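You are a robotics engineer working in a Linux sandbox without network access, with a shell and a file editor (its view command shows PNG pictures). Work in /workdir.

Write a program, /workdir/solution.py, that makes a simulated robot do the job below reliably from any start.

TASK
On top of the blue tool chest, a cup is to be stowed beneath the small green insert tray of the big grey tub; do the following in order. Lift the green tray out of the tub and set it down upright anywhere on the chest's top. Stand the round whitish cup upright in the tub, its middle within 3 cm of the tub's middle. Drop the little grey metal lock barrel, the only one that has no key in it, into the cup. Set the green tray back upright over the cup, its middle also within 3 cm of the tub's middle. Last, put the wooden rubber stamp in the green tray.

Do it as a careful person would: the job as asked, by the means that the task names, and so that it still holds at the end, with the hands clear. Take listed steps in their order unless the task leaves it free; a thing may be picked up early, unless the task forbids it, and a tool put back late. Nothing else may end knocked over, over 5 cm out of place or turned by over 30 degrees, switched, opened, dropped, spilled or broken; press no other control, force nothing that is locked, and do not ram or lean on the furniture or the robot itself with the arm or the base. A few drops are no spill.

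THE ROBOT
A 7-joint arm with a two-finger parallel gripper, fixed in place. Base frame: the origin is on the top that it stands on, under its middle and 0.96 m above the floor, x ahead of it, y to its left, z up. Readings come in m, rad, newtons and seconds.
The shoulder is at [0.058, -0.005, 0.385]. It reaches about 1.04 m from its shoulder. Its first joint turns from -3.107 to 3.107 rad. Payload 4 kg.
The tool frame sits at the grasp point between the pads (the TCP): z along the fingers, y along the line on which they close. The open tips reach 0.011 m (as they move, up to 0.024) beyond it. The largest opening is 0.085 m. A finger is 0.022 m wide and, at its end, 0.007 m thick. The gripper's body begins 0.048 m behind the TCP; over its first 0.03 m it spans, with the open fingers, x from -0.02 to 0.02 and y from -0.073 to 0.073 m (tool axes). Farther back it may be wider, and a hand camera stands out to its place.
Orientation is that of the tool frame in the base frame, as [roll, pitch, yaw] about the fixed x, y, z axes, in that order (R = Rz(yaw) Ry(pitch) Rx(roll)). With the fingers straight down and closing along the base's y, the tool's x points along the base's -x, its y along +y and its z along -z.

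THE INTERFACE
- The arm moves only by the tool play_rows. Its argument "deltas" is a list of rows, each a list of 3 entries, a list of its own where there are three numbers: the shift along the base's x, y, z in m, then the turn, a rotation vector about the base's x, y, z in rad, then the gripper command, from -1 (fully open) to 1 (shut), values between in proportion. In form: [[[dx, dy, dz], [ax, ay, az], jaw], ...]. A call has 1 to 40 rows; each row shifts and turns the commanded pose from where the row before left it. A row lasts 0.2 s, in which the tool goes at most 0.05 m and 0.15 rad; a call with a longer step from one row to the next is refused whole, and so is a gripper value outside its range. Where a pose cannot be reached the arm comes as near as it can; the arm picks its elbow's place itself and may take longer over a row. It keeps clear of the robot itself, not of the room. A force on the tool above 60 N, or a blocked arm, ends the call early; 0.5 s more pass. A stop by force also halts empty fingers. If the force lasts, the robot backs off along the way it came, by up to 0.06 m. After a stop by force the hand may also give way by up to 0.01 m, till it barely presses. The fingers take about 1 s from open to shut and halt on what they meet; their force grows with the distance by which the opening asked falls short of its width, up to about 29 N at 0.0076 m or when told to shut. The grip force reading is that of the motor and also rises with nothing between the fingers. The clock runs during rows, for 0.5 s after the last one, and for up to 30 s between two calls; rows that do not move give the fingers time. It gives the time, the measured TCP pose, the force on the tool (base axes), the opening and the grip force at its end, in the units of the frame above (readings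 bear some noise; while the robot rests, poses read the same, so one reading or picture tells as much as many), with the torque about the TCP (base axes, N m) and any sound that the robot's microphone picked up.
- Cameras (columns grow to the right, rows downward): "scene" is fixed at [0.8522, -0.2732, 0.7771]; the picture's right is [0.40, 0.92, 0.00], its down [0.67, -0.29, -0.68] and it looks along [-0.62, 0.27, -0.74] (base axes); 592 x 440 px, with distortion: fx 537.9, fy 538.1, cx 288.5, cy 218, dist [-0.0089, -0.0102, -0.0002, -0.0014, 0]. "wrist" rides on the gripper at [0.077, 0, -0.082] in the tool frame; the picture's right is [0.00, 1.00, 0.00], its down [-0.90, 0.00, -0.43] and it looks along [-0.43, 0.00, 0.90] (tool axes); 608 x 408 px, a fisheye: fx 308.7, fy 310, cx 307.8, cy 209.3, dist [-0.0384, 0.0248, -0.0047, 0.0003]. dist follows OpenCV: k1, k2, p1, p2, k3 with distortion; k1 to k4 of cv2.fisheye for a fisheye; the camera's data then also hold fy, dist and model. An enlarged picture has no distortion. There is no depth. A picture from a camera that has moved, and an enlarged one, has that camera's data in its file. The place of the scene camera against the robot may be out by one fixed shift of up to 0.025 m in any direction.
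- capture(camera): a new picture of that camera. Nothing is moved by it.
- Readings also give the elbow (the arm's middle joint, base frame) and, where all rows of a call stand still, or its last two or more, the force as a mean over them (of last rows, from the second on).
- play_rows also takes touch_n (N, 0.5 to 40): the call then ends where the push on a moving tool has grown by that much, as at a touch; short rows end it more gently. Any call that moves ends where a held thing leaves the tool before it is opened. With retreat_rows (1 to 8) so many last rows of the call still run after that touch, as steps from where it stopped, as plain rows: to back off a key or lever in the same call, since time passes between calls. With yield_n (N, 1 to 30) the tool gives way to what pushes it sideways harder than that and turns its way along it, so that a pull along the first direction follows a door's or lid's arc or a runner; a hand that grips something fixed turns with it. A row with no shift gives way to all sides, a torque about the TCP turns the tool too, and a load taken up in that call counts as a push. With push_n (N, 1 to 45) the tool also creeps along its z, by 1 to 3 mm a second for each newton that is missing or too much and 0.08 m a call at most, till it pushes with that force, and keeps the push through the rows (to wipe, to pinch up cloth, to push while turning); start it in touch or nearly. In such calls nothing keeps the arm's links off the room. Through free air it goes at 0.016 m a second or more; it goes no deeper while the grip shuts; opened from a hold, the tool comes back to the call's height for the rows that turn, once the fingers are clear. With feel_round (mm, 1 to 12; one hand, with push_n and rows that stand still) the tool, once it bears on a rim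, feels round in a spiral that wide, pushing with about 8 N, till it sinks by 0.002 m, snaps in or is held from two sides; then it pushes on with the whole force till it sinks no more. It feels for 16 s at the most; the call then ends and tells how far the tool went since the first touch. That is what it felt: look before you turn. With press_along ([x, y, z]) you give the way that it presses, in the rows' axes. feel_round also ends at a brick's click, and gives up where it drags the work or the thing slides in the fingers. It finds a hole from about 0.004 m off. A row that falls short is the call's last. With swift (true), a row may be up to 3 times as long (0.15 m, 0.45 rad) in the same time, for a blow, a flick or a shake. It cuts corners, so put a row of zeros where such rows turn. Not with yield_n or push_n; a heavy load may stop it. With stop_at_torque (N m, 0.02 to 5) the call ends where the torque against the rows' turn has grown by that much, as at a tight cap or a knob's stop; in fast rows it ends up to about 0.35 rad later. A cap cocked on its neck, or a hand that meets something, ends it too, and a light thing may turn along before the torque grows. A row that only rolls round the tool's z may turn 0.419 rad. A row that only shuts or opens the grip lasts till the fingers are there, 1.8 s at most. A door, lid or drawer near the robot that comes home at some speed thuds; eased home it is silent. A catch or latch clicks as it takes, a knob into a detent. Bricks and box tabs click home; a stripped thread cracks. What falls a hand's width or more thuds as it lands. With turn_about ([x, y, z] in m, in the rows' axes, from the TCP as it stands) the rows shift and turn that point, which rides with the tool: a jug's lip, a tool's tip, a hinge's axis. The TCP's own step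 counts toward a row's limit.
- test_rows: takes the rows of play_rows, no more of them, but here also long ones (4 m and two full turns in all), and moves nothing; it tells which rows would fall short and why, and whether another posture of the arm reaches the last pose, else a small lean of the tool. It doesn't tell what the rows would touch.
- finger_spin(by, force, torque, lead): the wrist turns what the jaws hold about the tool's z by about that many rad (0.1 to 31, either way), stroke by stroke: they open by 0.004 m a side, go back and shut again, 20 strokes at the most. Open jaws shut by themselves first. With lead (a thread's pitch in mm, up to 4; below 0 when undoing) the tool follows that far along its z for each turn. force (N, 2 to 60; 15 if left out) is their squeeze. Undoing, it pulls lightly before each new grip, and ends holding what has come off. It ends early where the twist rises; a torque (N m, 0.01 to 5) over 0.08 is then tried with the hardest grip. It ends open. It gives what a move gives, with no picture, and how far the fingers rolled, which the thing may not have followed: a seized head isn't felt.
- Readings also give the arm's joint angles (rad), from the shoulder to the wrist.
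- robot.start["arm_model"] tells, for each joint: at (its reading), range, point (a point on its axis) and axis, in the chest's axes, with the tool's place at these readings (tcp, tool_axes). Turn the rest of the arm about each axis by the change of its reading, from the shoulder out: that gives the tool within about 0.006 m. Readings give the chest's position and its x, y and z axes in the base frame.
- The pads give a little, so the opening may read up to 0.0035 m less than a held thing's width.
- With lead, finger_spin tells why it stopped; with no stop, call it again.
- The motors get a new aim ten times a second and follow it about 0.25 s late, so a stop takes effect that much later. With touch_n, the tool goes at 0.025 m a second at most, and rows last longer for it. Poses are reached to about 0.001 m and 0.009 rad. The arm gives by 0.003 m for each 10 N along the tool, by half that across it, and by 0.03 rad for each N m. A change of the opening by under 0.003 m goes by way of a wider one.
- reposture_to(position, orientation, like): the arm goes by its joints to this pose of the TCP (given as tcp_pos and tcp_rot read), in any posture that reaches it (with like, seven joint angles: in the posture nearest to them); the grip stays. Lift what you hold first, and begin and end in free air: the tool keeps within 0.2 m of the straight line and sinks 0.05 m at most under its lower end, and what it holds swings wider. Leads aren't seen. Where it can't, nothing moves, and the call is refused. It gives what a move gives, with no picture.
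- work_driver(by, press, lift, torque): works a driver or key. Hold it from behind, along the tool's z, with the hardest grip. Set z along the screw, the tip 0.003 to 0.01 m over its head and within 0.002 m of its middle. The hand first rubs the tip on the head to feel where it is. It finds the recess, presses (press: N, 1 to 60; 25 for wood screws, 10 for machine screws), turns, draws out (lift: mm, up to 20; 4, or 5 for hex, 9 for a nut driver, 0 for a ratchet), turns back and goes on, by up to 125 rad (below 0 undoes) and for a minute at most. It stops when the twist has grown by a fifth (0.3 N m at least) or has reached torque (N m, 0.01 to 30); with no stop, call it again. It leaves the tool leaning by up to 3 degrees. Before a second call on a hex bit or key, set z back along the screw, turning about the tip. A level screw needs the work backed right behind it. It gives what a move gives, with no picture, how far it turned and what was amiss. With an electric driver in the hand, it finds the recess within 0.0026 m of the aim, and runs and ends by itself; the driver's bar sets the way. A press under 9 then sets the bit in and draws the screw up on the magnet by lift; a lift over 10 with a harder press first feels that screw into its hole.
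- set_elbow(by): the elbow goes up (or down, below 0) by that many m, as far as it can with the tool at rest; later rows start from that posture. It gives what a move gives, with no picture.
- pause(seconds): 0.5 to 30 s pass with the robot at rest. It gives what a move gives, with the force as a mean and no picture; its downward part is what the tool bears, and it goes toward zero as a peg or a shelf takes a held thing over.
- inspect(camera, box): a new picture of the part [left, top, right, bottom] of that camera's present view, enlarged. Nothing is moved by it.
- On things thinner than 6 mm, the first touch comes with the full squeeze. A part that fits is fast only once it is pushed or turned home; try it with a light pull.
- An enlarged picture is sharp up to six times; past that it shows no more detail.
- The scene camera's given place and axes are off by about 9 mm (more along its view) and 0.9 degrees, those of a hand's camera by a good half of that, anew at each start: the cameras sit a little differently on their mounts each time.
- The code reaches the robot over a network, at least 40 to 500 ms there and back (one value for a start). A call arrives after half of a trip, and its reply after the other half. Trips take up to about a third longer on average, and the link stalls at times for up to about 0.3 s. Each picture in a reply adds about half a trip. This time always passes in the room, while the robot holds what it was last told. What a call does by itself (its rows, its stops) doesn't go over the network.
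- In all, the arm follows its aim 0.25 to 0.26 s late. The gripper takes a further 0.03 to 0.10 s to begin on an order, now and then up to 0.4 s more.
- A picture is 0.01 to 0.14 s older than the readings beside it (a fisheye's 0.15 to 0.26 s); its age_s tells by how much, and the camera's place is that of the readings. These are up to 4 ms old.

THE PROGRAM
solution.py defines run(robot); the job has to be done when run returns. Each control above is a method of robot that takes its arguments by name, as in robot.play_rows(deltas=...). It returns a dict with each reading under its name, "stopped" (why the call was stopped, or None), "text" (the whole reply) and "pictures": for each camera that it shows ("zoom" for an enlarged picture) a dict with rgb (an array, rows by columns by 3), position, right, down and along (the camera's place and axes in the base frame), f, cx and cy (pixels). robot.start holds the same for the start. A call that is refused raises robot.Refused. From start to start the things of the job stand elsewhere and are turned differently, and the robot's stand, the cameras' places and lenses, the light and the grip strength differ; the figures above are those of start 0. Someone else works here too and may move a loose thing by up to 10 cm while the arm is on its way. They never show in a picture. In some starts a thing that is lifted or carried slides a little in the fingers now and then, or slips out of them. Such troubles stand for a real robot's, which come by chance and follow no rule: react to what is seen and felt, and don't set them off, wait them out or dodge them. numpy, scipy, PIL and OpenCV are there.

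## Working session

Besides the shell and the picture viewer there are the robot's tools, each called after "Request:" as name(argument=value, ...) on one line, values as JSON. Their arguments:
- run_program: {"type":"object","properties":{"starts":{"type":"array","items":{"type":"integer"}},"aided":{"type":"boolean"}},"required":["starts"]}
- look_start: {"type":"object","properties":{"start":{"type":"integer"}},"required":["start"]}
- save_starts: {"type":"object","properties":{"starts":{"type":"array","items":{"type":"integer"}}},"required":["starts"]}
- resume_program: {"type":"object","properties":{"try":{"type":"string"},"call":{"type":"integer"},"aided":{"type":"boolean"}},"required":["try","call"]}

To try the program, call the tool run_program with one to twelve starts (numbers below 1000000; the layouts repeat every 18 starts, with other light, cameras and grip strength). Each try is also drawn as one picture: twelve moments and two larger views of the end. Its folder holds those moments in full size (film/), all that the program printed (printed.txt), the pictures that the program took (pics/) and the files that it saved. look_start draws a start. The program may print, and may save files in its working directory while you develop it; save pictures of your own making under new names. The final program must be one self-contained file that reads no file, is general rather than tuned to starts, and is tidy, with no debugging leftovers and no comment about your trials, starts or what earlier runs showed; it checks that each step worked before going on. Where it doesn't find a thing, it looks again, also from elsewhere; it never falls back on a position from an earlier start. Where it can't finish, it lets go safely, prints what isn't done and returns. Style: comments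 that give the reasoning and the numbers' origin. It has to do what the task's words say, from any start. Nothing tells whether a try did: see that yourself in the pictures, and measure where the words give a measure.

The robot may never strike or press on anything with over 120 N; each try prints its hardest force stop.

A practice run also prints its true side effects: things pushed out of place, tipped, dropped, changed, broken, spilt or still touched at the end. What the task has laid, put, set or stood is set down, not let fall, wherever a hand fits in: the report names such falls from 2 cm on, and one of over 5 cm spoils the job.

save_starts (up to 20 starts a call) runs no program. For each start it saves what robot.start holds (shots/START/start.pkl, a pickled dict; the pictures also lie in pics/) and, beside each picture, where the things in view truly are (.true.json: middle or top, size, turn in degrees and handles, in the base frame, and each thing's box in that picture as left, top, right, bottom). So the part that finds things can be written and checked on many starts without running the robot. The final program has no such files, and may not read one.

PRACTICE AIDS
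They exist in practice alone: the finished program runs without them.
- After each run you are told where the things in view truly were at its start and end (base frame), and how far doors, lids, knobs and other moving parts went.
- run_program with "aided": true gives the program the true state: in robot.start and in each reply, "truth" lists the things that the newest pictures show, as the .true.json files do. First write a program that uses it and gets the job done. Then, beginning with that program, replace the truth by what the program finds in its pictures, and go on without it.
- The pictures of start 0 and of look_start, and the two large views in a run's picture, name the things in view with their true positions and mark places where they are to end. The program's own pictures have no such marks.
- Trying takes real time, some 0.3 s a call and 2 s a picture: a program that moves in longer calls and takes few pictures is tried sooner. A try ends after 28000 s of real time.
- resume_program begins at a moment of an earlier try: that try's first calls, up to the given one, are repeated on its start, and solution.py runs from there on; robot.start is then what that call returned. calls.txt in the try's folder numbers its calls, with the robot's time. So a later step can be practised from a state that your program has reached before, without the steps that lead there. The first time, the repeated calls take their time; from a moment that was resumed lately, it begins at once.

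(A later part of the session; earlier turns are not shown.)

View /tmp/m.png

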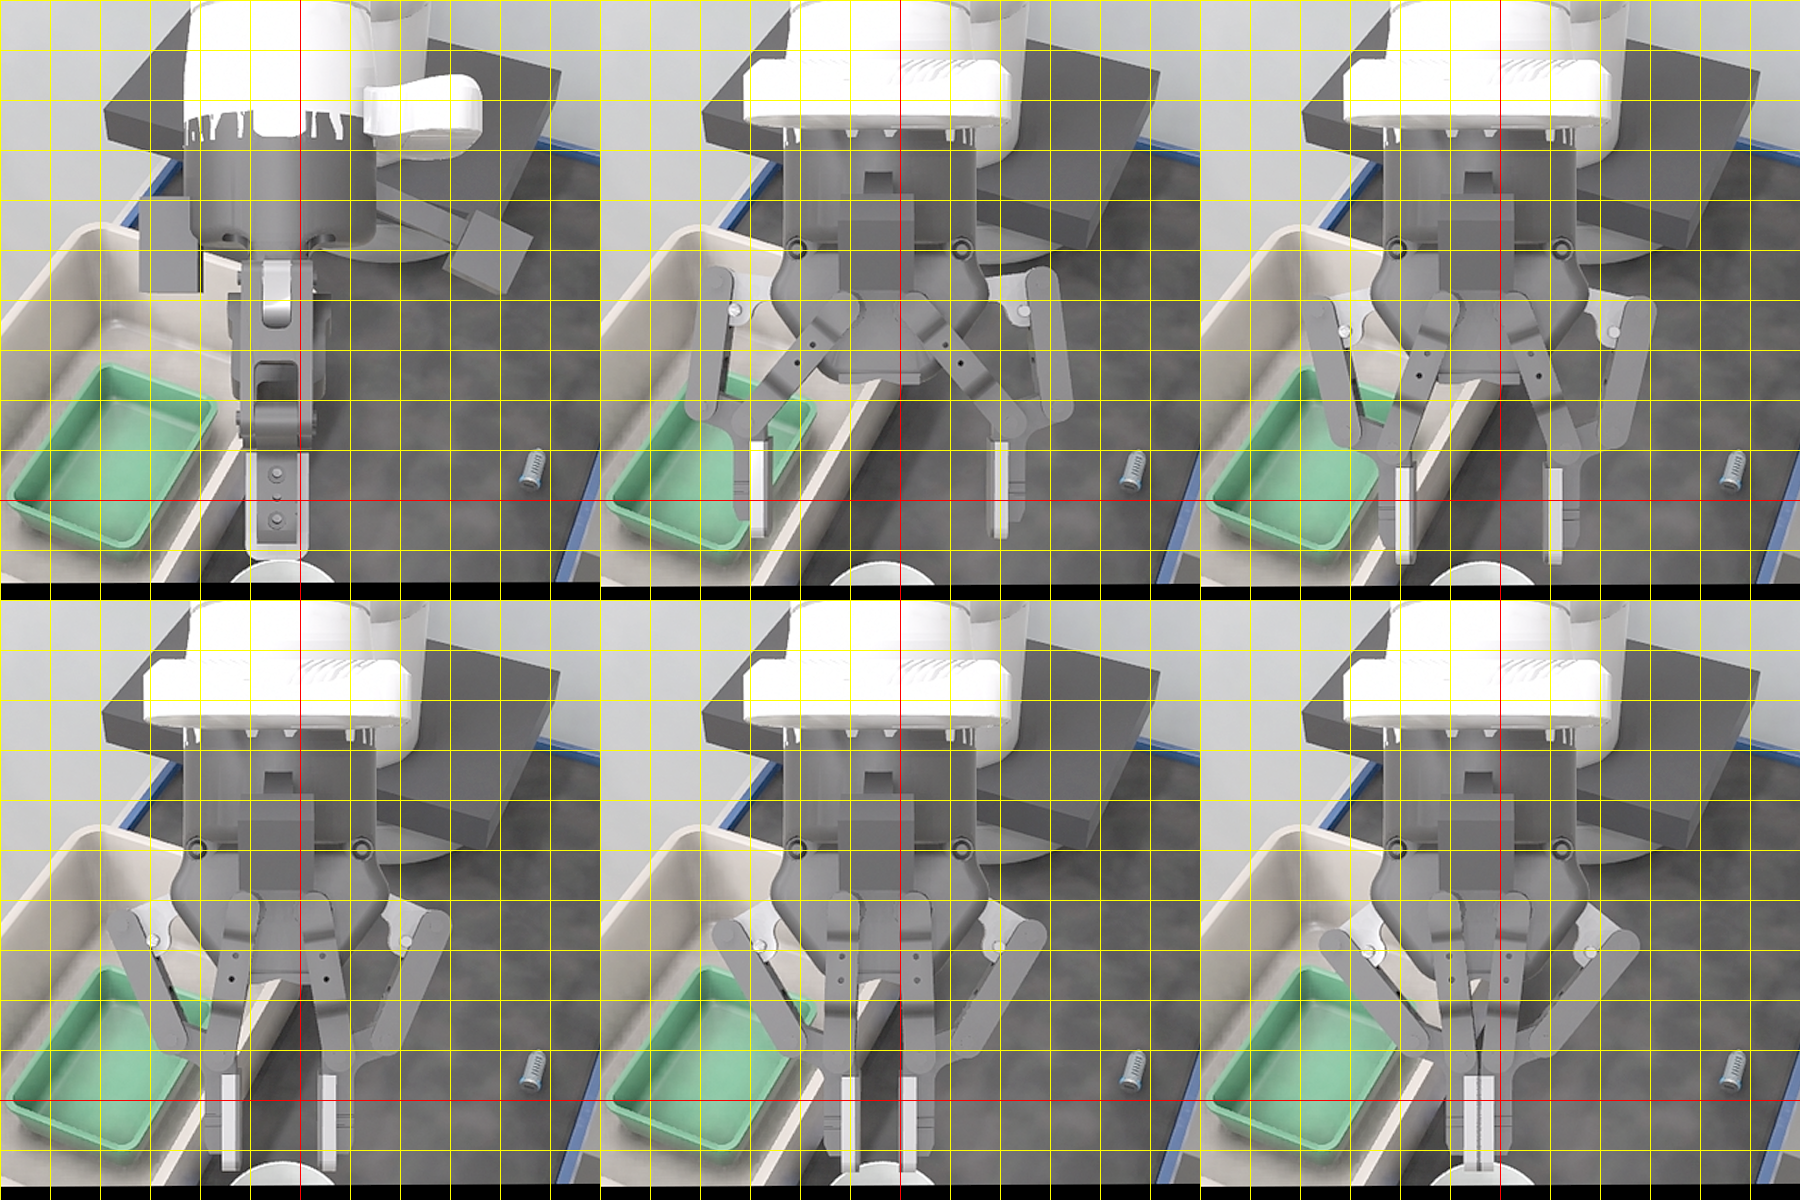

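```bash
cd /workdir; cat > solution.py <<'EOF'
import numpy as np, pickle
from scipy.spatial.transform import Rotation as Rot
def down(psi):
    return Rot.from_euler('xyz',[np.pi,0,psi]).as_matrix()
NAMES={'parts tray':'tray','spare pot':'cup','torn-seal barrel':'barrel','rubber stamp':'stamp','key tote':'tub'}
def wrap(a,period=2*np.pi): return (a+period/2)%period-period/2
class A:
    def __init__(s,robot):
        s.r=robot; s.last=robot.start; s.w=0.085; s.log=[]; s.T={}
        s.p=np.array(s.last['tcp_pos']); s.psi=np.pi*np.sign(s.last['joint angles'][6])
        s.note(robot.start)
    def note(s,r):
        for t in r['truth']:
            if t['name'] in NAMES: s.T[NAMES[t['name']]]=t
    def c(s,n): return np.array(s.T[n].get('centre',s.T[n].get('top')))
    def go(s,p,psi=None,v=0.03,still=3,**kw):
        psi=s.psi if psi is None else psi
        d=np.array(p)-s.p; w=np.array([0,0,psi-s.psi])
        n=int(max(1,np.ceil(np.linalg.norm(d)/v),np.ceil(np.linalg.norm(w)/0.14)))
        jaw=1-2*s.w/0.085
        rows=[[list(d/n),list(w/n),jaw]]*n+[[[0,0,0],[0,0,0],jaw]]*still
        s.p=np.array(p,float); s.psi=psi
        for i in range(0,len(rows),40):
            s.last=l=s.r.play_rows(deltas=rows[i:i+40],**kw)
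            if l['stopped']:
                s.p=np.array(l['tcp_pos']); s.psi+=wrap(l['tcp_rot'][2]-s.psi)
                print('STOP',l['text'].replace('\n',' | ')[:400]); break
        print('  go',np.round(p,3),round(psi,2),'err',np.round(np.array(l['tcp_pos'])-p,4),'w',l['width'],l['gripper_force'],l.get('mean force'),l['wrist_torque'],[k for k in l if 'sound' in k or 'hear' in k])
    def grip(s,w):
        s.w=w; s.go(s.p,still=7)
    def look(s,tag,scene=False):
        r=s.r.capture(camera='wrist'); s.note(r)
        e=dict(tag=tag,pic=r['pictures']['wrist'],truth=r['truth'],last={k:v for k,v in s.last.items() if k not in('truth','pictures')})
        if scene:
            r=s.r.capture(camera='scene'); s.note(r); e['scene']=r['pictures']['scene']; e['truth']=e['truth']+r['truth']
        s.log.append(e)
        print('LOOK',tag,' '.join(f"{n}:{t.get('centre')},{t['yaw']},{t.get('tilt')}" for n,t in s.T.items() if n!='tub'))
def run(robot):
    a=A(robot)
    try: job(a)
    finally: pickle.dump(a.log,open('log.pkl','wb'))
def job(a):
    a.go([0.38,-0.05,0.32],a.psi/2); a.look('survey')
    a.go([0.38,-0.05,0.32],0); a.look('survey')
    a.go([0.38,-0.05,0.32],-np.pi/2); a.look('survey',True)
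    tub=a.c('tub')
    def hover(name,f):
        for i in range(3):
            c=a.c(name); p,psi=f()
            a.go([p[0],p[1],0.16],psi); a.look('hover '+name)
            if np.linalg.norm(a.c(name)-c)<0.003: break
        return p
    def tray_g():
        y=wrap(np.radians(a.T['tray']['yaw']),np.pi)
        return a.c('tray')+0.066*np.array([np.cos(y),np.sin(y),0]),y-np.pi/2
    def take_tray():
        a.w=0.03
        p=hover('tray',tray_g)
        z=a.T['tray']['foot_top_z'][0]+0.034
        a.go([p[0],p[1],z+0.04]); a.look('near tray')
        a.go([p[0],p[1],z],v=0.01,touch_n=6)
        a.grip(0); a.look('gripped tray')
        a.go([p[0],p[1],z+0.02],v=0.01); a.look('lifted tray')
        a.go([p[0],p[1],0.17],v=0.02); a.look('held tray',True)
    def put(xy,z,psi,name,w):
        a.go([xy[0],xy[1],a.p[2]],psi,v=0.02); a.look('carried '+name)
        a.go([xy[0],xy[1],z+0.03],v=0.02); a.look('low '+name)
        a.go([xy[0],xy[1],z-0.01],v=0.003,touch_n=3,still=0); a.go(a.p); a.look('touched '+name)
        a.grip(w); a.look('released '+name)
        a.go([xy[0],xy[1],0.2],v=0.02); a.look('after '+name)
    take_tray()
    put([0.30+0.066,tub[1]-0.185],0.034,-np.pi/2,'tray',0.03)
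    a.w=0.03
    p=hover('cup',lambda:(a.c('cup')+[0.039,0,0],-np.pi/2))
    a.go([p[0],p[1],0.10]); a.look('near cup')
    a.go([p[0],p[1],0.055],v=0.01,touch_n=6); a.grip(0); a.look('gripped cup')
    a.go([p[0],p[1],0.075],v=0.01); a.look('lifted cup')
    a.go([p[0],p[1],0.19],v=0.02); a.look('held cup',True)
    put(tub+[0.039,0,0],0.059,-np.pi/2,'cup',0.03)
    a.w=0.04
    p=hover('barrel',lambda:(a.c('barrel'),wrap(np.radians(a.T['barrel']['yaw'])+0.6,np.pi)-0.6))
    a.go([p[0],p[1],0.07]); a.look('near barrel')
    a.go([p[0],p[1],0.0255],v=0.01,touch_n=6); a.grip(0); a.look('gripped barrel')
    a.go([p[0],p[1],0.16],v=0.02); a.look('held barrel',True)
    c=a.c('cup')
    a.go([c[0],c[1],0.16],0,v=0.02); a.look('carried barrel')
    a.go([c[0],c[1],0.045],v=0.01,touch_n=4); a.look('low barrel')
    a.grip(0.024); a.go([c[0],c[1],0.2]); a.look('after barrel')
    a.go([c[0]-0.077,c[1],0.14]); a.look('after barrel')
    a.go([c[0]-0.077,c[1],0.18])
    take_tray()
    c=a.c('cup')
    put(c+[0.066,0,0],0.098,-np.pi/2,'tray',0.03)
    a.w=0.06
    p=hover('stamp',lambda:(a.c('stamp'),wrap(np.radians(a.T['stamp']['yaw'])+0.6,np.pi)-0.6))
    a.go([p[0],p[1],0.12]); a.look('near stamp')
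    a.go([p[0],p[1],0.07],v=0.01,touch_n=6); a.grip(0); a.look('gripped stamp')
    a.go([p[0],p[1],0.2],v=0.02); a.look('held stamp',True)
    put(c,0.07+0.067,0,'stamp',0.06)
    a.go([0.38,-0.05,0.32],0); a.look('end',True)
EOF
```

```text
(no output)
```

Request:
run_program(starts=[0], aided=true)

```text
start 0: the program ran to its end; ended at 188 s after 120 calls; force stops 0; side effects: tray done was dragged, not carried; rubber stamp was let fall 3 cm into its place; picture: runs/004_start0/film.png
truly, at the start (base frame, m): parts tray middle [0.395, 0.06, 0.022], turned 180.0 degrees; tool chest top top [0.23, -0.04, 0.0], turned 180.0 degrees; spare pot middle [0.48, -0.11, 0.03], turned 180.0 degrees; key tote top [0.395, 0.06, 0.004], turned -90.0 degrees; torn-seal barrel middle [0.267, -0.221, 0.006], turned 177.0 degrees; rubber stamp middle [0.527, -0.197, 0.039], turned -163.0 degrees
truly, at the end (base frame, m): parts tray middle [0.434, 0.03, 0.022], turned -180.0 degrees; tool chest top top [0.23, -0.04, 0.0], turned 180.0 degrees; spare pot middle [0.426, 0.031, 0.038], turned -174.0 degrees; key tote top [0.396, 0.06, 0.004], turned -90.0 degrees; torn-seal barrel middle [0.449, 0.025, 0.028], turned -101.0 degrees; rubber stamp middle [0.406, 0.033, 0.064], turned -173.0 degrees; key tote middle [0.396, 0.06, 0.05], turned -90.0 degrees; top tool chest drawer middle [0.23, 0.059, -0.088], slid to 0.0 (shut 0.0, open 0.375)
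truly, parts that move: top tool chest drawer slides from 0 (shut) to 375 (open) mm: 0 at the start, 0 to 0 on the way, 0 at the end; grease pump slides from 0 (shut) to 22 (open) mm: -0 at the start, -0 to -0 on the way, -0 at the end
28],-103.0,180 stamp:[0.527, -0.197, 0.039],-163.0,0
  go [ 0.527 -0.197  0.07 ] 0.3 err [-0.0004 -0.002   0.0003] w 0.0598 0.0 [0.23, -0.1, -0.34] [0.0, 0.05, 0.03] []
  go [ 0.527 -0.197  0.07 ] 0.3 err [-0.0004 -0.002   0.0005] w 0.0297 28.6 [0.11, 0.17, 0.38] [0.0, -0.02, -0.02] []
LOOK gripped stamp tray:[0.434, 0.03, 0.022],-180.0,0 cup:[0.427, 0.031, 0.038],-174.0,0 barrel:[0.449, 0.025, 0.028],-103.0,180 stamp:[0.528, -0.198, 0.039],-163.0,1
  go [ 0.527 -0.197  0.2  ] 0.3 err [-0.001   0.0009 -0.0002] w 0.0297 28.9 [0.07, 0.21, -0.29] [-0.03, 0.02, 0.03] []
LOOK held stamp tray:[0.434, 0.03, 0.022],-180.0,0 cup:[0.427, 0.031, 0.038],-174.0,0 barrel:[0.449, 0.025, 0.028],-103.0,180 stamp:[0.527, -0.195, 0.168],-163.0,3
  go [0.427 0.031 0.2  ] 0 err [-0.0011  0.0005 -0.0007] w 0.0297 29.3 [0.1, 0.38, -0.46] [-0.04, 0.03, 0.02] []
LOOK carried stamp tray:[0.434, 0.03, 0.022],-180.0,0 cup:[0.427, 0.031, 0.038],-174.0,0 barrel:[0.449, 0.025, 0.028],-103.0,180 stamp:[0.427, 0.033, 0.167],180.0,3
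  go [0.427 0.031 0.167] 0 err [-0.0025 -0.0007 -0.0016] w 0.0297 28.4 [-0.15, 0.07, -0.54] [0.01, 0.0, -0.03] []
LOOK low stamp tray:[0.434, 0.03, 0.022],-180.0,0 cup:[0.427, 0.031, 0.038],-174.0,0 barrel:[0.449, 0.025, 0.028],-103.0,180 stamp:[0.426, 0.031, 0.134],180.0,2
  go [0.427 0.031 0.127] 0 err [-0.0013 -0.0011 -0.0011] w 0.0297 28.6 None [0.03, -0.02, -0.01] []
  go [0.427 0.031 0.127] 0 err [-0.0014 -0.0011 -0.0012] w 0.0297 29.6 [-0.04, -0.09, -0.2] [0.01, 0.01, 0.0] []
LOOK touched stamp tray:[0.434, 0.03, 0.022],-180.0,0 cup:[0.427, 0.031, 0.038],-174.0,0 barrel:[0.449, 0.025, 0.028],-103.0,180 stamp:[0.427, 0.031, 0.094],180.0,3
  go [0.427 0.031 0.127] 0 err [-0.0014 -0.0011 -0.0013] w 0.0595 0.0 [0.17, -0.02, -0.23] [0.03, -0.01, -0.03] []
LOOK released stamp tray:[0.434, 0.03, 0.022],-180.0,0 cup:[0.426, 0.031, 0.038],-174.0,0 barrel:[0.449, 0.025, 0.028],-101.0,180 stamp:[0.406, 0.033, 0.064],-173.0,40
  go [0.427 0.031 0.2  ] 0 err [-0.0008 -0.0016 -0.0014] w 0.0595 0.1 [-0.08, 0.0, 0.24] [0.03, 0.03, -0.03] []
LOOK after stamp tray:[0.434, 0.03, 0.022],-180.0,0 cup:[0.426, 0.031, 0.038],-174.0,0 barrel:[0.449, 0.025, 0.028],-101.0,180 stamp:[0.406, 0.033, 0.064],-173.0,40
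  go [ 0.38 -0.05  0.32] 0 err [-0.0003  0.0001 -0.0029] w 0.0595 0.1 [-0.25, -0.01, 0.19] [-0.03, -0.01, 0.01] []
LOOK end tray:[0.434, 0.03, 0.022],-180.0,0 cup:[0.426, 0.031, 0.038],-174.0,0 barrel:[0.449, 0.025, 0.028],-101.0,180 stamp:[0.406, 0.033, 0.064],-173.0,40
```

```bash
cd /workdir; cut -c1-260 runs/004_start0/printed.txt | head -48
```

```text
  go [ 0.38 -0.05  0.32] -1.57 err [-0.0001 -0.0001 -0.0022] w 0.0848 0.1 [0.01, 0.36, 0.14] [-0.01, 0.03, 0.04] []
LOOK survey tray:[0.395, 0.06, 0.022],180.0,0 cup:[0.48, -0.11, 0.03],180.0,0 barrel:[0.267, -0.221, 0.006],177.0,88 stamp:[0.527, -0.197, 0.039],-163.0,0
  go [ 0.38 -0.05  0.32] 0 err [ 0.0008 -0.0007 -0.0002] w 0.0848 0.1 [-0.1, 0.31, 0.12] [-0.02, -0.01, 0.0] []
LOOK survey tray:[0.395, 0.06, 0.022],180.0,0 cup:[0.48, -0.11, 0.03],180.0,0 barrel:[0.267, -0.221, 0.006],177.0,88 stamp:[0.527, -0.197, 0.039],-163.0,0
  go [ 0.38 -0.05  0.32] -1.57 err [-0.0004 -0.0002 -0.0006] w 0.0848 0.0 [0.21, -0.02, -0.01] [0.0, 0.0, 0.01] []
LOOK survey tray:[0.395, 0.06, 0.022],180.0,0 cup:[0.48, -0.11, 0.03],180.0,0 barrel:[0.267, -0.221, 0.006],177.0,88 stamp:[0.527, -0.197, 0.039],-163.0,0
  go [0.461 0.06  0.16 ] -1.57 err [-0.0002  0.0009 -0.0025] w 0.03 0.0 [0.19, 0.51, -0.44] [0.0, 0.02, 0.02] []
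LOOK hover tray tray:[0.395, 0.06, 0.022],180.0,0 cup:[0.48, -0.11, 0.03],180.0,0 barrel:[0.267, -0.221, 0.006],177.0,88 stamp:[0.527, -0.197, 0.039],-163.0,0
  go [0.461 0.06  0.078] -1.57 err [-0.0004  0.0016 -0.0018] w 0.03 0.1 [0.35, -0.14, -0.66] [0.01, 0.02, 0.0] []
LOOK near tray tray:[0.432, 0.027, 0.022],-180.0,0 cup:[0.48, -0.11, 0.03],180.0,0 barrel:[0.267, -0.221, 0.006],177.0,88 stamp:[0.527, -0.197, 0.039],-163.0,0
  go [0.461 0.06  0.038] -1.57 err [ 0.0012  0.0021 -0.0005] w 0.03 0.0 [-0.06, 0.05, 0.08] [-0.03, 0.0, -0.02] []
  go [0.461 0.06  0.038] -1.57 err [ 0.0012  0.0021 -0.0005] w 0.0 23.4 [0.04, -0.04, -0.1] [0.04, -0.01, -0.02] []
LOOK gripped tray tray:[0.433, 0.029, 0.022],-179.0,0 cup:[0.48, -0.11, 0.03],180.0,0 barrel:[0.267, -0.221, 0.006],177.0,88 stamp:[0.527, -0.197, 0.039],-163.0,0
  go [0.461 0.06  0.058] -1.57 err [ 0.0013  0.0005 -0.001 ] w 0.0 23.3 [0.08, 0.32, -0.12] [-0.02, -0.01, -0.06] []
LOOK lifted tray tray:[0.433, 0.029, 0.022],-179.0,0 cup:[0.48, -0.11, 0.03],180.0,0 barrel:[0.267, -0.221, 0.006],177.0,88 stamp:[0.527, -0.197, 0.039],-163.0,0
  go [0.461 0.06  0.17 ] -1.57 err [-0.0012  0.0007 -0.0001] w 0.0 23.1 [-0.09, -0.08, 0.48] [0.01, 0.01, -0.02] []
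LOOK held tray tray:[0.433, 0.029, 0.022],-179.0,0 cup:[0.48, -0.11, 0.03],180.0,0 barrel:[0.267, -0.221, 0.006],177.0,88 stamp:[0.527, -0.197, 0.039],-163.0,0
  go [ 0.366 -0.125  0.17 ] -1.57 err [0.     0.0016 0.0007] w 0.0 23.4 [-0.33, -0.22, -0.09] [0.0, 0.04, 0.0] []
LOOK carried tray tray:[0.433, 0.029, 0.022],-179.0,0 cup:[0.48, -0.11, 0.03],180.0,0 barrel:[0.267, -0.221, 0.006],177.0,88 stamp:[0.527, -0.197, 0.039],-163.0,0
  go [ 0.366 -0.125  0.064] -1.57 err [ 0.0006  0.0022 -0.0007] w 0.0 23.9 [0.31, -0.09, 0.07] [-0.01, -0.01, 0.0] []
LOOK low tray tray:[0.433, 0.029, 0.022],-179.0,0 cup:[0.48, -0.11, 0.03],180.0,0 barrel:[0.267, -0.221, 0.006],177.0,88 stamp:[0.527, -0.197, 0.039],-163.0,0
  go [ 0.366 -0.125  0.024] -1.57 err [-0.0002  0.0001 -0.0001] w 0.0 23.4 None [0.01, -0.01, 0.01] []
  go [ 0.366 -0.125  0.024] -1.57 err [-0.0002  0.0001  0.    ] w 0.0 24.0 [0.03, -0.07, 0.23] [0.01, 0.03, 0.01] []
LOOK touched tray tray:[0.433, 0.029, 0.022],-179.0,0 cup:[0.48, -0.11, 0.03],180.0,0 barrel:[0.267, -0.221, 0.006],177.0,88 stamp:[0.527, -0.197, 0.039],-163.0,0
  go [ 0.366 -0.125  0.024] -1.57 err [-0.0002  0.0001  0.    ] w 0.0301 0.0 [-0.15, 0.25, 0.09] [0.0, -0.02, 0.0] []
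LOOK released tray tray:[0.433, 0.029, 0.022],-179.0,0 cup:[0.48, -0.11, 0.03],180.0,0 barrel:[0.267, -0.221, 0.006],177.0,88 stamp:[0.527, -0.197, 0.039],-163.0,0
  go [ 0.366 -0.125  0.2  ] -1.57 err [-0.0004  0.0012 -0.0003] w 0.0301 0.1 [0.15, -0.03, 0.61] [-0.02, 0.03, -0.02] []
LOOK after tray tray:[0.433, 0.029, 0.022],-179.0,0 cup:[0.48, -0.11, 0.03],180.0,0 barrel:[0.267, -0.221, 0.006],177.0,88 stamp:[0.527, -0.197, 0.039],-163.0,0
  go [ 0.519 -0.11   0.16 ] -1.57 err [-0.0007  0.0006 -0.0015] w 0.0301 0.1 [0.43, -0.07, -0.16] [0.0, -0.01, 0.01] []
LOOK hover cup tray:[0.433, 0.029, 0.022],-179.0,0 cup:[0.48, -0.11, 0.03],180.0,0 barrel:[0.267, -0.221, 0.006],177.0,88 stamp:[0.527, -0.197, 0.039],-163.0,0
  go [ 0.519 -0.11   0.1  ] -1.57 err [ 0.0009 -0.0002 -0.0012] w 0.0301 0.1 [0.14, -0.06, -0.41] [-0.02, 0.06, -0.02] []
LOOK near cup tray:[0.433, 0.029, 0.022],-179.0,0 cup:[0.48, -0.11, 0.03],180.0,0 barrel:[0.267, -0.221, 0.006],177.0,88 stamp:[0.527, -0.197, 0.039],-163.0,0
  go [ 0.519 -0.11   0.055] -1.57 err [-0.0005  0.0007 -0.002 ] w 0.0301 0.1 [-0.2, -0.25, 0.05] [0.0, -0.01, 0.01] []
  go [ 0.519 -0.11   0.055] -1.57 err [-0.0006  0.0007 -0.0022] w 0.0054 26.9 [-0.08, -0.06, -0.03] [0.03, 0.03, -0.01] []
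LOOK gripped cup tray:[0.433, 0.029, 0.022],-179.0,0 cup:[0.48, -0.109, 0.03],179.0,0 barrel:[0.267, -0.221, 0.006],177.0,88 stamp:[0.527, -0.197, 0.039],-163.0,0
  go [ 0.519 -0.11   0.075] -1.57 err [-0.0008  0.0021 -0.0016] w 0.0054 26.1 [-0.33, 0.08, -0.15] [0.0, -0.02, 0.01] []
LOOK lifted cup tray:[0.433, 0.029, 0.022],-179.0,0 cup:[0.48, -0.108, 0.051],179.0,0 barrel:[0.267, -0.221, 0.006],177.0,88 stamp:[0.527, -0.197, 0.039],-163.0,0
  go [ 0.519 -0.11   0.19 ] -1.57 err [0.0006 0.0012 0.0004] w 0.0054 26.7 [-0.13, 0.26, -0.06] [0.02, 0.0, -0.03] []
LOOK held cup tray:[0.433, 0.029, 0.022],-179.0,0 cup:[0.481, -0.109, 0.167],179.0,0 barrel:[0.267, -0.221, 0.006],177.0,88 stamp:[0.527, -0.197, 0.039],-163.0,0
  go [0.434 0.06  0.19 ] -1.57 err [-0.0011  0.0006  0.0011] w 0.0054 27.0 [-0.09, 0.27, -0.38] [-0.02, 0.0, -0.03] []
LOOK carried cup tray:[0.433, 0.029, 0.022],-179.0,0 cup:[0.395, 0.061, 0.168],179.0,0 barrel:[0.267, -0.221, 0.006],177.0,88 stamp:[0.527, -0.197, 0.039],-163.0,0
  go [0.434 0.06  0.089] -1.57 err [0.0006 0.0007 0.0024] w 0.0054 26.8 [0.17, -1.0, 7.45] [0.05, 0.13, 0.05] []
LOOK low cup tray:[0.433, 0.029, 0.022],-179.0,0 cup:[0.396, 0.061, 0.069],179.0,1 barrel:[0.267, -0.221, 0.006],177.0,88 stamp:[0.527, -0.197, 0.039],-163.0,0
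STOP time: 75.5 | tcp_pos: [0.4343, 0.061, 0.0916] | tcp_rot: [3.14, 0.002, -1.573] | contact_force: [-0.1, 0.1, 1.9] | wrist_torque: [0.09, 0.05, -0.02] | width: 0.0054 | gripper_force: 26.5 | joint angles: [0.106, 0.731, -0.07, 2.089, 0.136, 0.328, -1.861] |
  go [0.434 0.06  0.049] -1.57 err [0.0003 0.001  0.0426] w 0.0054 26.5 None [0.09, 0.05, -0.02] []
  go [0.434 0.061 0.092] -1.57 err [-0.0003 -0.0012  0.0001] w 0.0054 26.5 [0.0, 0.22, 0.59] [-0.02, 0.04, 0.01] []
LOOK touched cup tray:[0.433, 0.029, 0.022],-179.0,0 cup:[0.396, 0.06, 0.069],179.0,1 barrel:[0.267, -0.221, 0.006],177.0,88 stamp:[0.527, -0.197, 0.039],-163.0,0
  go [0.434 0.061 0.092] -1.57 err [-0.0003 -0.0012  0.0001] w 0.0303 0.1 [0.11, -0.3, 0.11] [-0.03, 0.03, -0.01] []
```

View /workdir/runs/004_start0/film.png

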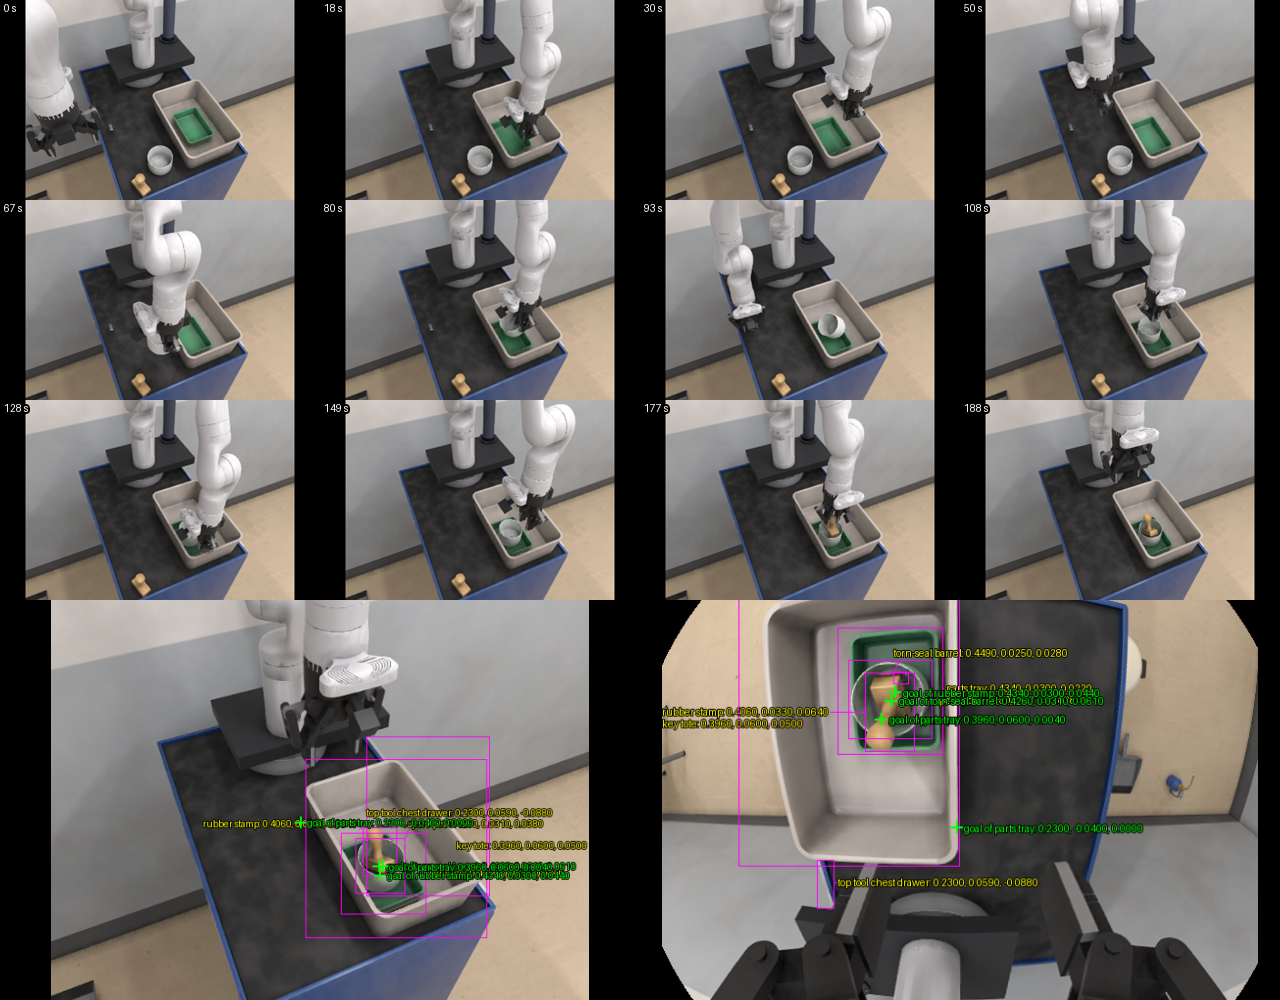

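```bash
cd /workdir; python3 - <<'EOF'
s=open('solution.py').read()
s=s.replace("""    def hover(name,f):
        for i in range(3):
            c=a.c(name); p,psi=f()
            a.go([p[0],p[1],0.16],psi); a.look('hover '+name)
            if np.linalg.norm(a.c(name)-c)<0.003: break
        return p""","""    def hover(name,f,z):
        for i in range(4):
            c=a.c(name); p,psi=f()
            a.go([a.p[0],a.p[1],max(a.p[2],0.16)]); a.go([p[0],p[1],0.16],psi); a.look('hover '+name)
            if np.linalg.norm(a.c(name)-c)>0.003: continue
            a.go([p[0],p[1],z],psi); a.look('near '+name)
            if np.linalg.norm(a.c(name)-c)<0.003: break
        return p""")
s=s.replace("""        return a.c('tray')+0.066*np.array([np.cos(y),np.sin(y),0]),y-np.pi/2""","""        return a.c('tray')+side[0]*0.066*np.array([np.cos(y),np.sin(y),0]),y-np.pi/2
    side=[1]""")
s=s.replace("""        p=hover('tray',tray_g)
""","""        def g():
            c=a.c('tray'); side[0]=-1 if abs(c[1]-tub[1])<0.1 and c[0]>tub[0]+0.008 else 1
            return tray_g()
        p=hover('tray',g,0.075)
""")
s=s.replace("        a.go([p[0],p[1],z+0.04]); a.look('near tray')\n","")
s=s.replace("[0.30+0.066,","[0.33+side[0]*0.066,").replace("c+[0.066,0,0]","c+[side[0]*0.066,0,0]")
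s=s.replace("""[0.039,0,0],-np.pi/2))
    a.go([p[0],p[1],0.10]); a.look('near cup')""","""[0.039,0,0],-np.pi/2),0.095)""")
s=s.replace("""-0.6))
    a.go([p[0],p[1],0.07]); a.look('near barrel')""","""-0.6),0.05)""")
s=s.replace("""-0.6))
    a.go([p[0],p[1],0.12]); a.look('near stamp')""","""-0.6),0.11)""")
s=s.replace("""' '.join(f"{n}:{t.get('centre')},{t['yaw']},{t.get('tilt')}" for n,t in s.T.items() if n!='tub'))""","""' '.join(f"{n}:{t.get('centre')},{t['yaw']},{t.get('tilt')}" for n,t in s.T.items() if n in tag or tag=='end'),'| tcp',s.last['tcp_pos'],'w',s.last['width'],s.last['gripper_force'])""")
s=s.replace("        print('  go'","        if 0: print('  go'")
s=s.replace("print('STOP',l['text'].replace('\\n',' | ')[:400])","print('STOP',l['stopped'],{k:v for k,v in l.items() if k not in ('text','truth','pictures','elbow','chest position','chest axes','joint angles','stopped')})")
open('solution.py','w').write(s)
EOF
```

```text
(no output)
```

Request:
run_program(starts=[0,1,3,5], aided=true)

```text
start 0: the program ran to its end; ended at 203 s after 125 calls; force stops 0; side effects: none; picture: runs/005_start0/film.png
truly, at the start (base frame, m): parts tray middle [0.395, 0.06, 0.022], turned 180.0 degrees; tool chest top top [0.23, -0.04, 0.0], turned 180.0 degrees; spare pot middle [0.48, -0.11, 0.03], turned 180.0 degrees; key tote top [0.395, 0.06, 0.004], turned -90.0 degrees; torn-seal barrel middle [0.267, -0.221, 0.006], turned 177.0 degrees; rubber stamp middle [0.527, -0.197, 0.039], turned -163.0 degrees
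truly, at the end (base frame, m): parts tray middle [0.396, 0.06, 0.082], turned -180.0 degrees; tool chest top top [0.23, -0.04, 0.0], turned 180.0 degrees; spare pot middle [0.395, 0.06, 0.034], turned 176.0 degrees; rubber stamp middle [0.396, 0.059, 0.107], turned 180.0 degrees; key tote middle [0.395, 0.06, 0.05], turned -90.0 degrees; top tool chest drawer middle [0.23, 0.059, -0.088], slid to 0.0 (shut 0.0, open 0.375)
truly, parts that move: top tool chest drawer slides from 0 (shut) to 375 (open) mm: 0 at the start, 0 to 0 on the way, 0 at the end; grease pump slides from 0 (shut) to 22 (open) mm: -0 at the start, -0 to -0 on the way, -0 at the end
ged by as much as was asked; the commanded pose now lies on the row's line, as far along as the tool got {'time': 154.8, 'tcp_pos': [0.4615, 0.0614, 0.1068], 'tcp_rot': [3.129, -0.002, -1.569], 'contact_force': [-0.7, 0.2, 0.8], 'wrist_torque': [0.03, 0.08, -0.02], 'width': 0.0027, 'gripper_force': 24.3, "joints allow a turn about the tool's z of": [2.443, -5.934], 'stopped in row 9': "the force on the tool changed by as much as was asked; the commanded pose now lies on the row's line, as far along as the tool got"}
LOOK touched tray tray:[0.395, 0.06, 0.085],-180.0,6 | tcp [0.4613, 0.0614, 0.1071] w 0.0027 24.2
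LOOK released tray tray:[0.396, 0.06, 0.082],-180.0,0 | tcp [0.4617, 0.0617, 0.1069] w 0.03 0.0
LOOK after tray tray:[0.396, 0.06, 0.082],-180.0,0 | tcp [0.4605, 0.0595, 0.1995] w 0.03 0.1
LOOK hover stamp stamp:[0.527, -0.197, 0.039],-163.0,0 | tcp [0.5269, -0.196, 0.1588] w 0.0601 0.1
LOOK near stamp stamp:[0.527, -0.197, 0.039],-163.0,0 | tcp [0.5257, -0.1979, 0.1082] w 0.0601 0.0
LOOK gripped stamp stamp:[0.527, -0.197, 0.039],-163.0,0 | tcp [0.5262, -0.1975, 0.0682] w 0.0295 29.1
LOOK held stamp stamp:[0.527, -0.195, 0.169],-163.0,0 | tcp [0.5258, -0.1959, 0.1982] w 0.0295 28.3
LOOK carried stamp stamp:[0.396, 0.06, 0.17],180.0,0 | tcp [0.3951, 0.0599, 0.1993] w 0.0295 29.1
LOOK low stamp stamp:[0.395, 0.06, 0.136],180.0,0 | tcp [0.3933, 0.0605, 0.1652] w 0.0295 28.9
STOP stopped in row 13: the force on the tool changed by as much as was asked; the commanded pose now lies on the row's line, as far along as the tool got {'time': 191.3, 'tcp_pos': [0.3947, 0.0594, 0.1361], 'tcp_rot': [3.142, -0.002, 0.002], 'contact_force': [-0.3, -0.1, 1.2], 'wrist_torque': [0.03, -0.03, 0.0], 'width': 0.0295, 'gripper_force': 28.7, "joints allow a turn about the tool's z of": [4.014, -4.538], 'stopped in row 13': "the force on the tool changed by as much as was asked; the commanded pose now lies on the row's line, as far along as the tool got"}
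LOOK touched stamp stamp:[0.396, 0.059, 0.107],180.0,0 | tcp [0.3948, 0.0594, 0.1361] w 0.0295 28.9
LOOK released stamp stamp:[0.396, 0.059, 0.107],180.0,0 | tcp [0.3948, 0.0594, 0.136] w 0.0608 0.0
LOOK after stamp stamp:[0.396, 0.059, 0.107],180.0,0 | tcp [0.3938, 0.0606, 0.2014] w 0.0608 0.1
LOOK end tray:[0.396, 0.06, 0.082],-180.0,0 cup:[0.395, 0.06, 0.034],176.0,0 tub:[0.395, 0.06, 0.05],-90.0,0 barrel:[0.395, 0.061, 0.014],-180.0,88 stamp:[0.396, 0.059, 0.107],180.0,0 | tcp [0.3789, -0.0495, 0.3196] w 0.0608 0.1

start 1: the program ran to its end; ended at 184 s after 130 calls; force stops 0; side effects: none; picture: runs/005_start1/film.png
truly, at the start (base frame, m): parts tray middle [0.395, 0.06, 0.022], turned 180.0 degrees; tool chest top top [0.23, -0.04, 0.0], turned 180.0 degrees; spare pot middle [0.48, -0.11, 0.03], turned 180.0 degrees; key tote top [0.395, 0.06, 0.004], turned -90.0 degrees; torn-seal barrel middle [0.267, -0.221, 0.006], turned 177.0 degrees; rubber stamp middle [0.465, -0.201, 0.039], turned 73.0 degrees; key tote middle [0.395, 0.06, 0.05], turned -90.0 degrees
truly, at the end (base frame, m): parts tray middle [0.394, 0.058, 0.082], turned -180.0 degrees; tool chest top top [0.23, -0.04, 0.0], turned 180.0 degrees; spare pot middle [0.395, 0.059, 0.034], turned -179.0 degrees; rubber stamp middle [0.54, -0.088, 0.021], turned 107.0 degrees; key tote middle [0.395, 0.06, 0.05], turned -90.0 degrees; top tool chest drawer middle [0.23, 0.059, -0.088], slid to 0.0 (shut 0.0, open 0.375)
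truly, parts that move: top tool chest drawer slides from 0 (shut) to 375 (open) mm: 0 at the start, 0 to 0 on the way, 0 at the end; second tool chest drawer slides from 0 (shut) to 375 (open) mm: 0 at the start, 0 to 0 on the way, 0 at the end; third tool chest drawer slides from 0 (shut) to 375 (open) mm: 0 at the start, 0 to 0 on the way, 0 at the end; grease pump slides from 0 (shut) to 22 (open) mm: -0 at the start, -0 to -0 on the way, -0 at the end; fourth tool chest drawer slides from 0 (shut) to 375 (open) mm: 0 at the start, 0 to 0 on the way, 0 at the end
],-180.0,7 | tcp [0.4599, 0.0591, 0.1291] w 0.0027 26.6
STOP stopped in row 7: the force on the tool changed by as much as was asked; the commanded pose now lies on the row's line, as far along as the tool got {'time': 142.3, 'tcp_pos': [0.4594, 0.0583, 0.1125], 'tcp_rot': [3.136, 0.002, -1.565], 'contact_force': [-0.8, 0.3, 1.0], 'wrist_torque': [-0.02, 0.13, 0.02], 'width': 0.0032, 'gripper_force': 26.3, "joints allow a turn about the tool's z of": [2.443, -5.934], 'stopped in row 7': "the force on the tool changed by as much as was asked; the commanded pose now lies on the row's line, as far along as the tool got"}
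LOOK touched tray tray:[0.394, 0.058, 0.085],-180.0,5 | tcp [0.46, 0.0587, 0.1127] w 0.0028 26.4
LOOK released tray tray:[0.394, 0.058, 0.082],-180.0,0 | tcp [0.4601, 0.0587, 0.1119] w 0.0302 0.1
LOOK after tray tray:[0.394, 0.058, 0.082],-180.0,0 | tcp [0.4612, 0.058, 0.2003] w 0.0302 0.0
LOOK hover stamp stamp:[0.465, -0.201, 0.039],73.0,0 | tcp [0.4656, -0.2031, 0.1609] w 0.06 0.1
LOOK near stamp stamp:[0.465, -0.201, 0.039],73.0,0 | tcp [0.4635, -0.2027, 0.1105] w 0.06 0.1
LOOK gripped stamp stamp:[0.465, -0.201, 0.039],73.0,0 | tcp [0.4643, -0.2013, 0.0712] w 0.0296 30.4
LOOK held stamp stamp:[0.467, -0.202, 0.168],73.0,0 | tcp [0.4664, -0.2023, 0.2004] w 0.0296 30.9
STOP stopped in row 10: the held thing left the tool; the commanded pose is now the measured one {'time': 167.4, 'tcp_pos': [0.4264, -0.0562, 0.2003], 'tcp_rot': [3.138, -0.004, -0.827], 'contact_force': [0.6, -0.4, 0.1], 'wrist_torque': [0.01, 0.03, -0.04], 'width': 0.0, 'gripper_force': 24.4, "joints allow a turn about the tool's z of": [3.491, -4.887], 'heard': 'thud', 'stopped in row 10': 'the held thing left the tool; the commanded pose is now the measured one'}
LOOK carried stamp stamp:[0.54, -0.088, 0.021],107.0,81 | tcp [0.4264, -0.0562, 0.2003] w 0.0 24.4
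LOOK low stamp stamp:[0.54, -0.088, 0.021],107.0,81 | tcp [0.3945, 0.0598, 0.1659] w 0.0 24.3
LOOK touched stamp stamp:[0.54, -0.088, 0.021],107.0,81 | tcp [0.3961, 0.059, 0.1259] w 0.0 24.7
LOOK released stamp stamp:[0.54, -0.088, 0.021],107.0,81 | tcp [0.3961, 0.059, 0.1259] w 0.0604 0.1
LOOK after stamp stamp:[0.54, -0.088, 0.021],107.0,81 | tcp [0.3982, 0.0604, 0.1987] w 0.0604 0.1
LOOK end tray:[0.394, 0.058, 0.082],-180.0,0 cup:[0.395, 0.059, 0.034],-179.0,0 tub:[0.395, 0.06, 0.05],-90.0,0 barrel:[0.395, 0.058, 0.014],-177.0,88 stamp:[0.54, -0.088, 0.021],107.0,81 | tcp [0.3817, -0.0481, 0.3198] w 0.0604 0.0

start 3: the program ran to its end; ended at 206 s after 125 calls; force stops 0; side effects: none; picture: runs/005_start3/film.png
truly, at the start (base frame, m): parts tray middle [0.395, 0.01, 0.022], turned 180.0 degrees; tool chest top top [0.23, -0.09, 0.0], turned 180.0 degrees; spare pot middle [0.48, -0.16, 0.03], turned 180.0 degrees; key tote top [0.395, 0.01, 0.004], turned -90.0 degrees; torn-seal barrel middle [0.267, -0.271, 0.006], turned 177.0 degrees; rubber stamp middle [0.469, -0.283, 0.039], turned 153.0 degrees; key tote middle [0.395, 0.01, 0.05], turned -90.0 degrees
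truly, at the end (base frame, m): parts tray middle [0.395, 0.009, 0.082], turned -180.0 degrees; tool chest top top [0.23, -0.09, 0.0], turned 180.0 degrees; spare pot middle [0.395, 0.009, 0.034], turned 179.0 degrees; rubber stamp middle [0.394, 0.007, 0.107], turned -180.0 degrees; key tote middle [0.395, 0.01, 0.05], turned -90.0 degrees; top tool chest drawer middle [0.23, 0.009, -0.088], slid to 0.0 (shut 0.0, open 0.375)
truly, parts that move: top tool chest drawer slides from 0 (shut) to 375 (open) mm: 0 at the start, 0 to 0 on the way, 0 at the end; grease pump slides from 0 (shut) to 22 (open) mm: -0 at the start, -0 to -0 on the way, -0 at the end
d by as much as was asked; the commanded pose now lies on the row's line, as far along as the tool got {'time': 158.1, 'tcp_pos': [0.4613, 0.0108, 0.1085], 'tcp_rot': [3.136, 0.0, -1.571], 'contact_force': [0.3, -0.4, 0.9], 'wrist_torque': [0.0, 0.11, -0.02], 'width': 0.0028, 'gripper_force': 38.4, "joints allow a turn about the tool's z of": [2.618, -5.76], 'stopped in row 9': "the force on the tool changed by as much as was asked; the commanded pose now lies on the row's line, as far along as the tool got"}
LOOK touched tray tray:[0.395, 0.01, 0.086],-180.0,6 | tcp [0.4614, 0.0109, 0.1086] w 0.0028 38.0
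LOOK released tray tray:[0.395, 0.009, 0.082],-180.0,0 | tcp [0.4613, 0.0109, 0.1075] w 0.03 0.0
LOOK after tray tray:[0.395, 0.009, 0.082],-180.0,0 | tcp [0.4625, 0.0093, 0.1981] w 0.03 0.0
LOOK hover stamp stamp:[0.469, -0.283, 0.039],153.0,0 | tcp [0.4702, -0.2833, 0.1615] w 0.06 0.1
LOOK near stamp stamp:[0.469, -0.283, 0.039],153.0,0 | tcp [0.4696, -0.2827, 0.11] w 0.06 0.1
LOOK gripped stamp stamp:[0.469, -0.283, 0.039],153.0,0 | tcp [0.4702, -0.2834, 0.0704] w 0.0295 42.6
LOOK held stamp stamp:[0.468, -0.282, 0.168],153.0,0 | tcp [0.4692, -0.2826, 0.1998] w 0.0295 42.1
LOOK carried stamp stamp:[0.395, 0.008, 0.169],-180.0,0 | tcp [0.3962, 0.0078, 0.2004] w 0.0295 42.9
LOOK low stamp stamp:[0.395, 0.009, 0.137],-180.0,0 | tcp [0.3958, 0.0089, 0.1681] w 0.0295 42.7
STOP stopped in row 12: the force on the tool changed by as much as was asked; the commanded pose now lies on the row's line, as far along as the tool got {'time': 195.0, 'tcp_pos': [0.3952, 0.0081, 0.1384], 'tcp_rot': [-3.138, 0.004, -0.002], 'contact_force': [0.2, -0.4, 0.4], 'wrist_torque': [-0.01, -0.01, -0.01], 'width': 0.0295, 'gripper_force': 43.5, "joints allow a turn about the tool's z of": [4.189, -4.363], 'stopped in row 12': "the force on the tool changed by as much as was asked; the commanded pose now lies on the row's line, as far along as the tool got"}
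LOOK touched stamp stamp:[0.394, 0.008, 0.107],-180.0,0 | tcp [0.3954, 0.0081, 0.1384] w 0.0295 43.0
LOOK released stamp stamp:[0.394, 0.007, 0.107],-180.0,0 | tcp [0.3954, 0.0081, 0.1383] w 0.0603 0.1
LOOK after stamp stamp:[0.394, 0.007, 0.107],-180.0,0 | tcp [0.3956, 0.0089, 0.2005] w 0.0603 0.1
LOOK end tray:[0.395, 0.009, 0.082],-180.0,0 cup:[0.395, 0.009, 0.034],179.0,0 tub:[0.395, 0.01, 0.05],-90.0,0 barrel:[0.39, 0.013, 0.014],-175.0,88 stamp:[0.394, 0.007, 0.107],-180.0,0 | tcp [0.3797, -0.0505, 0.3187] w 0.0603 0.0

start 5: the program ran to its end; ended at 181 s after 125 calls; force stops 0; side effects: none; picture: runs/005_start5/film.png
truly, at the start (base frame, m): parts tray middle [0.395, 0.06, 0.022], turned 180.0 degrees; tool chest top top [0.23, -0.04, 0.0], turned 180.0 degrees; spare pot middle [0.52, -0.118, 0.03], turned -10.0 degrees; key tote top [0.395, 0.06, 0.004], turned -90.0 degrees; torn-seal barrel middle [0.267, -0.221, 0.006], turned 177.0 degrees; rubber stamp middle [0.522, -0.198, 0.039], turned 8.0 degrees; key tote middle [0.395, 0.06, 0.05], turned -90.0 degrees; top tool chest drawer middle [0.23, 0.059, -0.088], slid to 0.0 (shut 0.0, open 0.375)
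truly, at the end (base frame, m): parts tray middle [0.396, 0.061, 0.082], turned 180.0 degrees; tool chest top top [0.23, -0.04, 0.0], turned 180.0 degrees; spare pot middle [0.395, 0.06, 0.034], turned -10.0 degrees; rubber stamp middle [0.396, 0.06, 0.107], turned 0.0 degrees; key tote middle [0.395, 0.06, 0.05], turned -90.0 degrees; top tool chest drawer middle [0.23, 0.059, -0.088], slid to 0.0 (shut 0.0, open 0.375)
truly, parts that move: top tool chest drawer slides from 0 (shut) to 375 (open) mm: 0 at the start, 0 to 0 on the way, 0 at the end; grease pump slides from 0 (shut) to 22 (open) mm: -0 at the start, -0 to -0 on the way, -0 at the end
 row 9: the force on the tool changed by as much as was asked; the commanded pose now lies on the row's line, as far along as the tool got {'time': 138.8, 'tcp_pos': [0.4625, 0.0619, 0.1081], 'tcp_rot': [3.136, 0.001, -1.574], 'contact_force': [-0.5, 1.1, 0.9], 'wrist_torque': [-0.02, 0.16, 0.03], 'width': 0.0029, 'gripper_force': 16.1, "joints allow a turn about the tool's z of": [2.443, -5.934], 'stopped in row 9': "the force on the tool changed by as much as was asked; the commanded pose now lies on the row's line, as far along as the tool got"}
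LOOK touched tray tray:[0.396, 0.061, 0.085],180.0,5 | tcp [0.4624, 0.0621, 0.1079] w 0.0029 16.2
LOOK released tray tray:[0.396, 0.061, 0.082],180.0,0 | tcp [0.4627, 0.0621, 0.1076] w 0.0299 0.2
LOOK after tray tray:[0.396, 0.061, 0.082],180.0,0 | tcp [0.4626, 0.0598, 0.1994] w 0.0299 0.0
LOOK hover stamp stamp:[0.522, -0.198, 0.039],8.0,0 | tcp [0.522, -0.198, 0.1598] w 0.0597 0.1
LOOK near stamp stamp:[0.522, -0.198, 0.039],8.0,0 | tcp [0.5216, -0.1975, 0.1097] w 0.0597 0.1
LOOK gripped stamp stamp:[0.522, -0.197, 0.039],8.0,1 | tcp [0.522, -0.1971, 0.0693] w 0.0298 20.8
LOOK held stamp stamp:[0.522, -0.198, 0.17],8.0,1 | tcp [0.5224, -0.1976, 0.1998] w 0.0298 20.9
LOOK carried stamp stamp:[0.396, 0.06, 0.169],0.0,1 | tcp [0.3957, 0.06, 0.1995] w 0.0298 20.6
LOOK low stamp stamp:[0.396, 0.059, 0.136],0.0,1 | tcp [0.3965, 0.0598, 0.1666] w 0.0298 20.7
STOP stopped in row 12: the force on the tool changed by as much as was asked; the commanded pose now lies on the row's line, as far along as the tool got {'time': 171.3, 'tcp_pos': [0.3957, 0.0609, 0.1374], 'tcp_rot': [3.142, 0.0, -0.002], 'contact_force': [-0.2, 0.4, 1.1], 'wrist_torque': [0.02, -0.02, 0.0], 'width': 0.0298, 'gripper_force': 20.5, "joints allow a turn about the tool's z of": [4.014, -4.538], 'stopped in row 12': "the force on the tool changed by as much as was asked; the commanded pose now lies on the row's line, as far along as the tool got"}
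LOOK touched stamp stamp:[0.396, 0.06, 0.107],0.0,1 | tcp [0.3958, 0.0608, 0.1373] w 0.0298 20.7
LOOK released stamp stamp:[0.396, 0.06, 0.107],0.0,0 | tcp [0.3958, 0.0608, 0.1373] w 0.0598 0.2
LOOK after stamp stamp:[0.396, 0.06, 0.107],0.0,0 | tcp [0.3961, 0.0596, 0.2] w 0.0598 0.0
LOOK end tray:[0.396, 0.061, 0.082],180.0,0 cup:[0.395, 0.06, 0.034],-10.0,0 tub:[0.395, 0.06, 0.05],-90.0,0 barrel:[0.392, 0.062, 0.014],180.0,88 stamp:[0.396, 0.06, 0.107],0.0,0 | tcp [0.3801, -0.0492, 0.3199] w 0.0598 0.0
```

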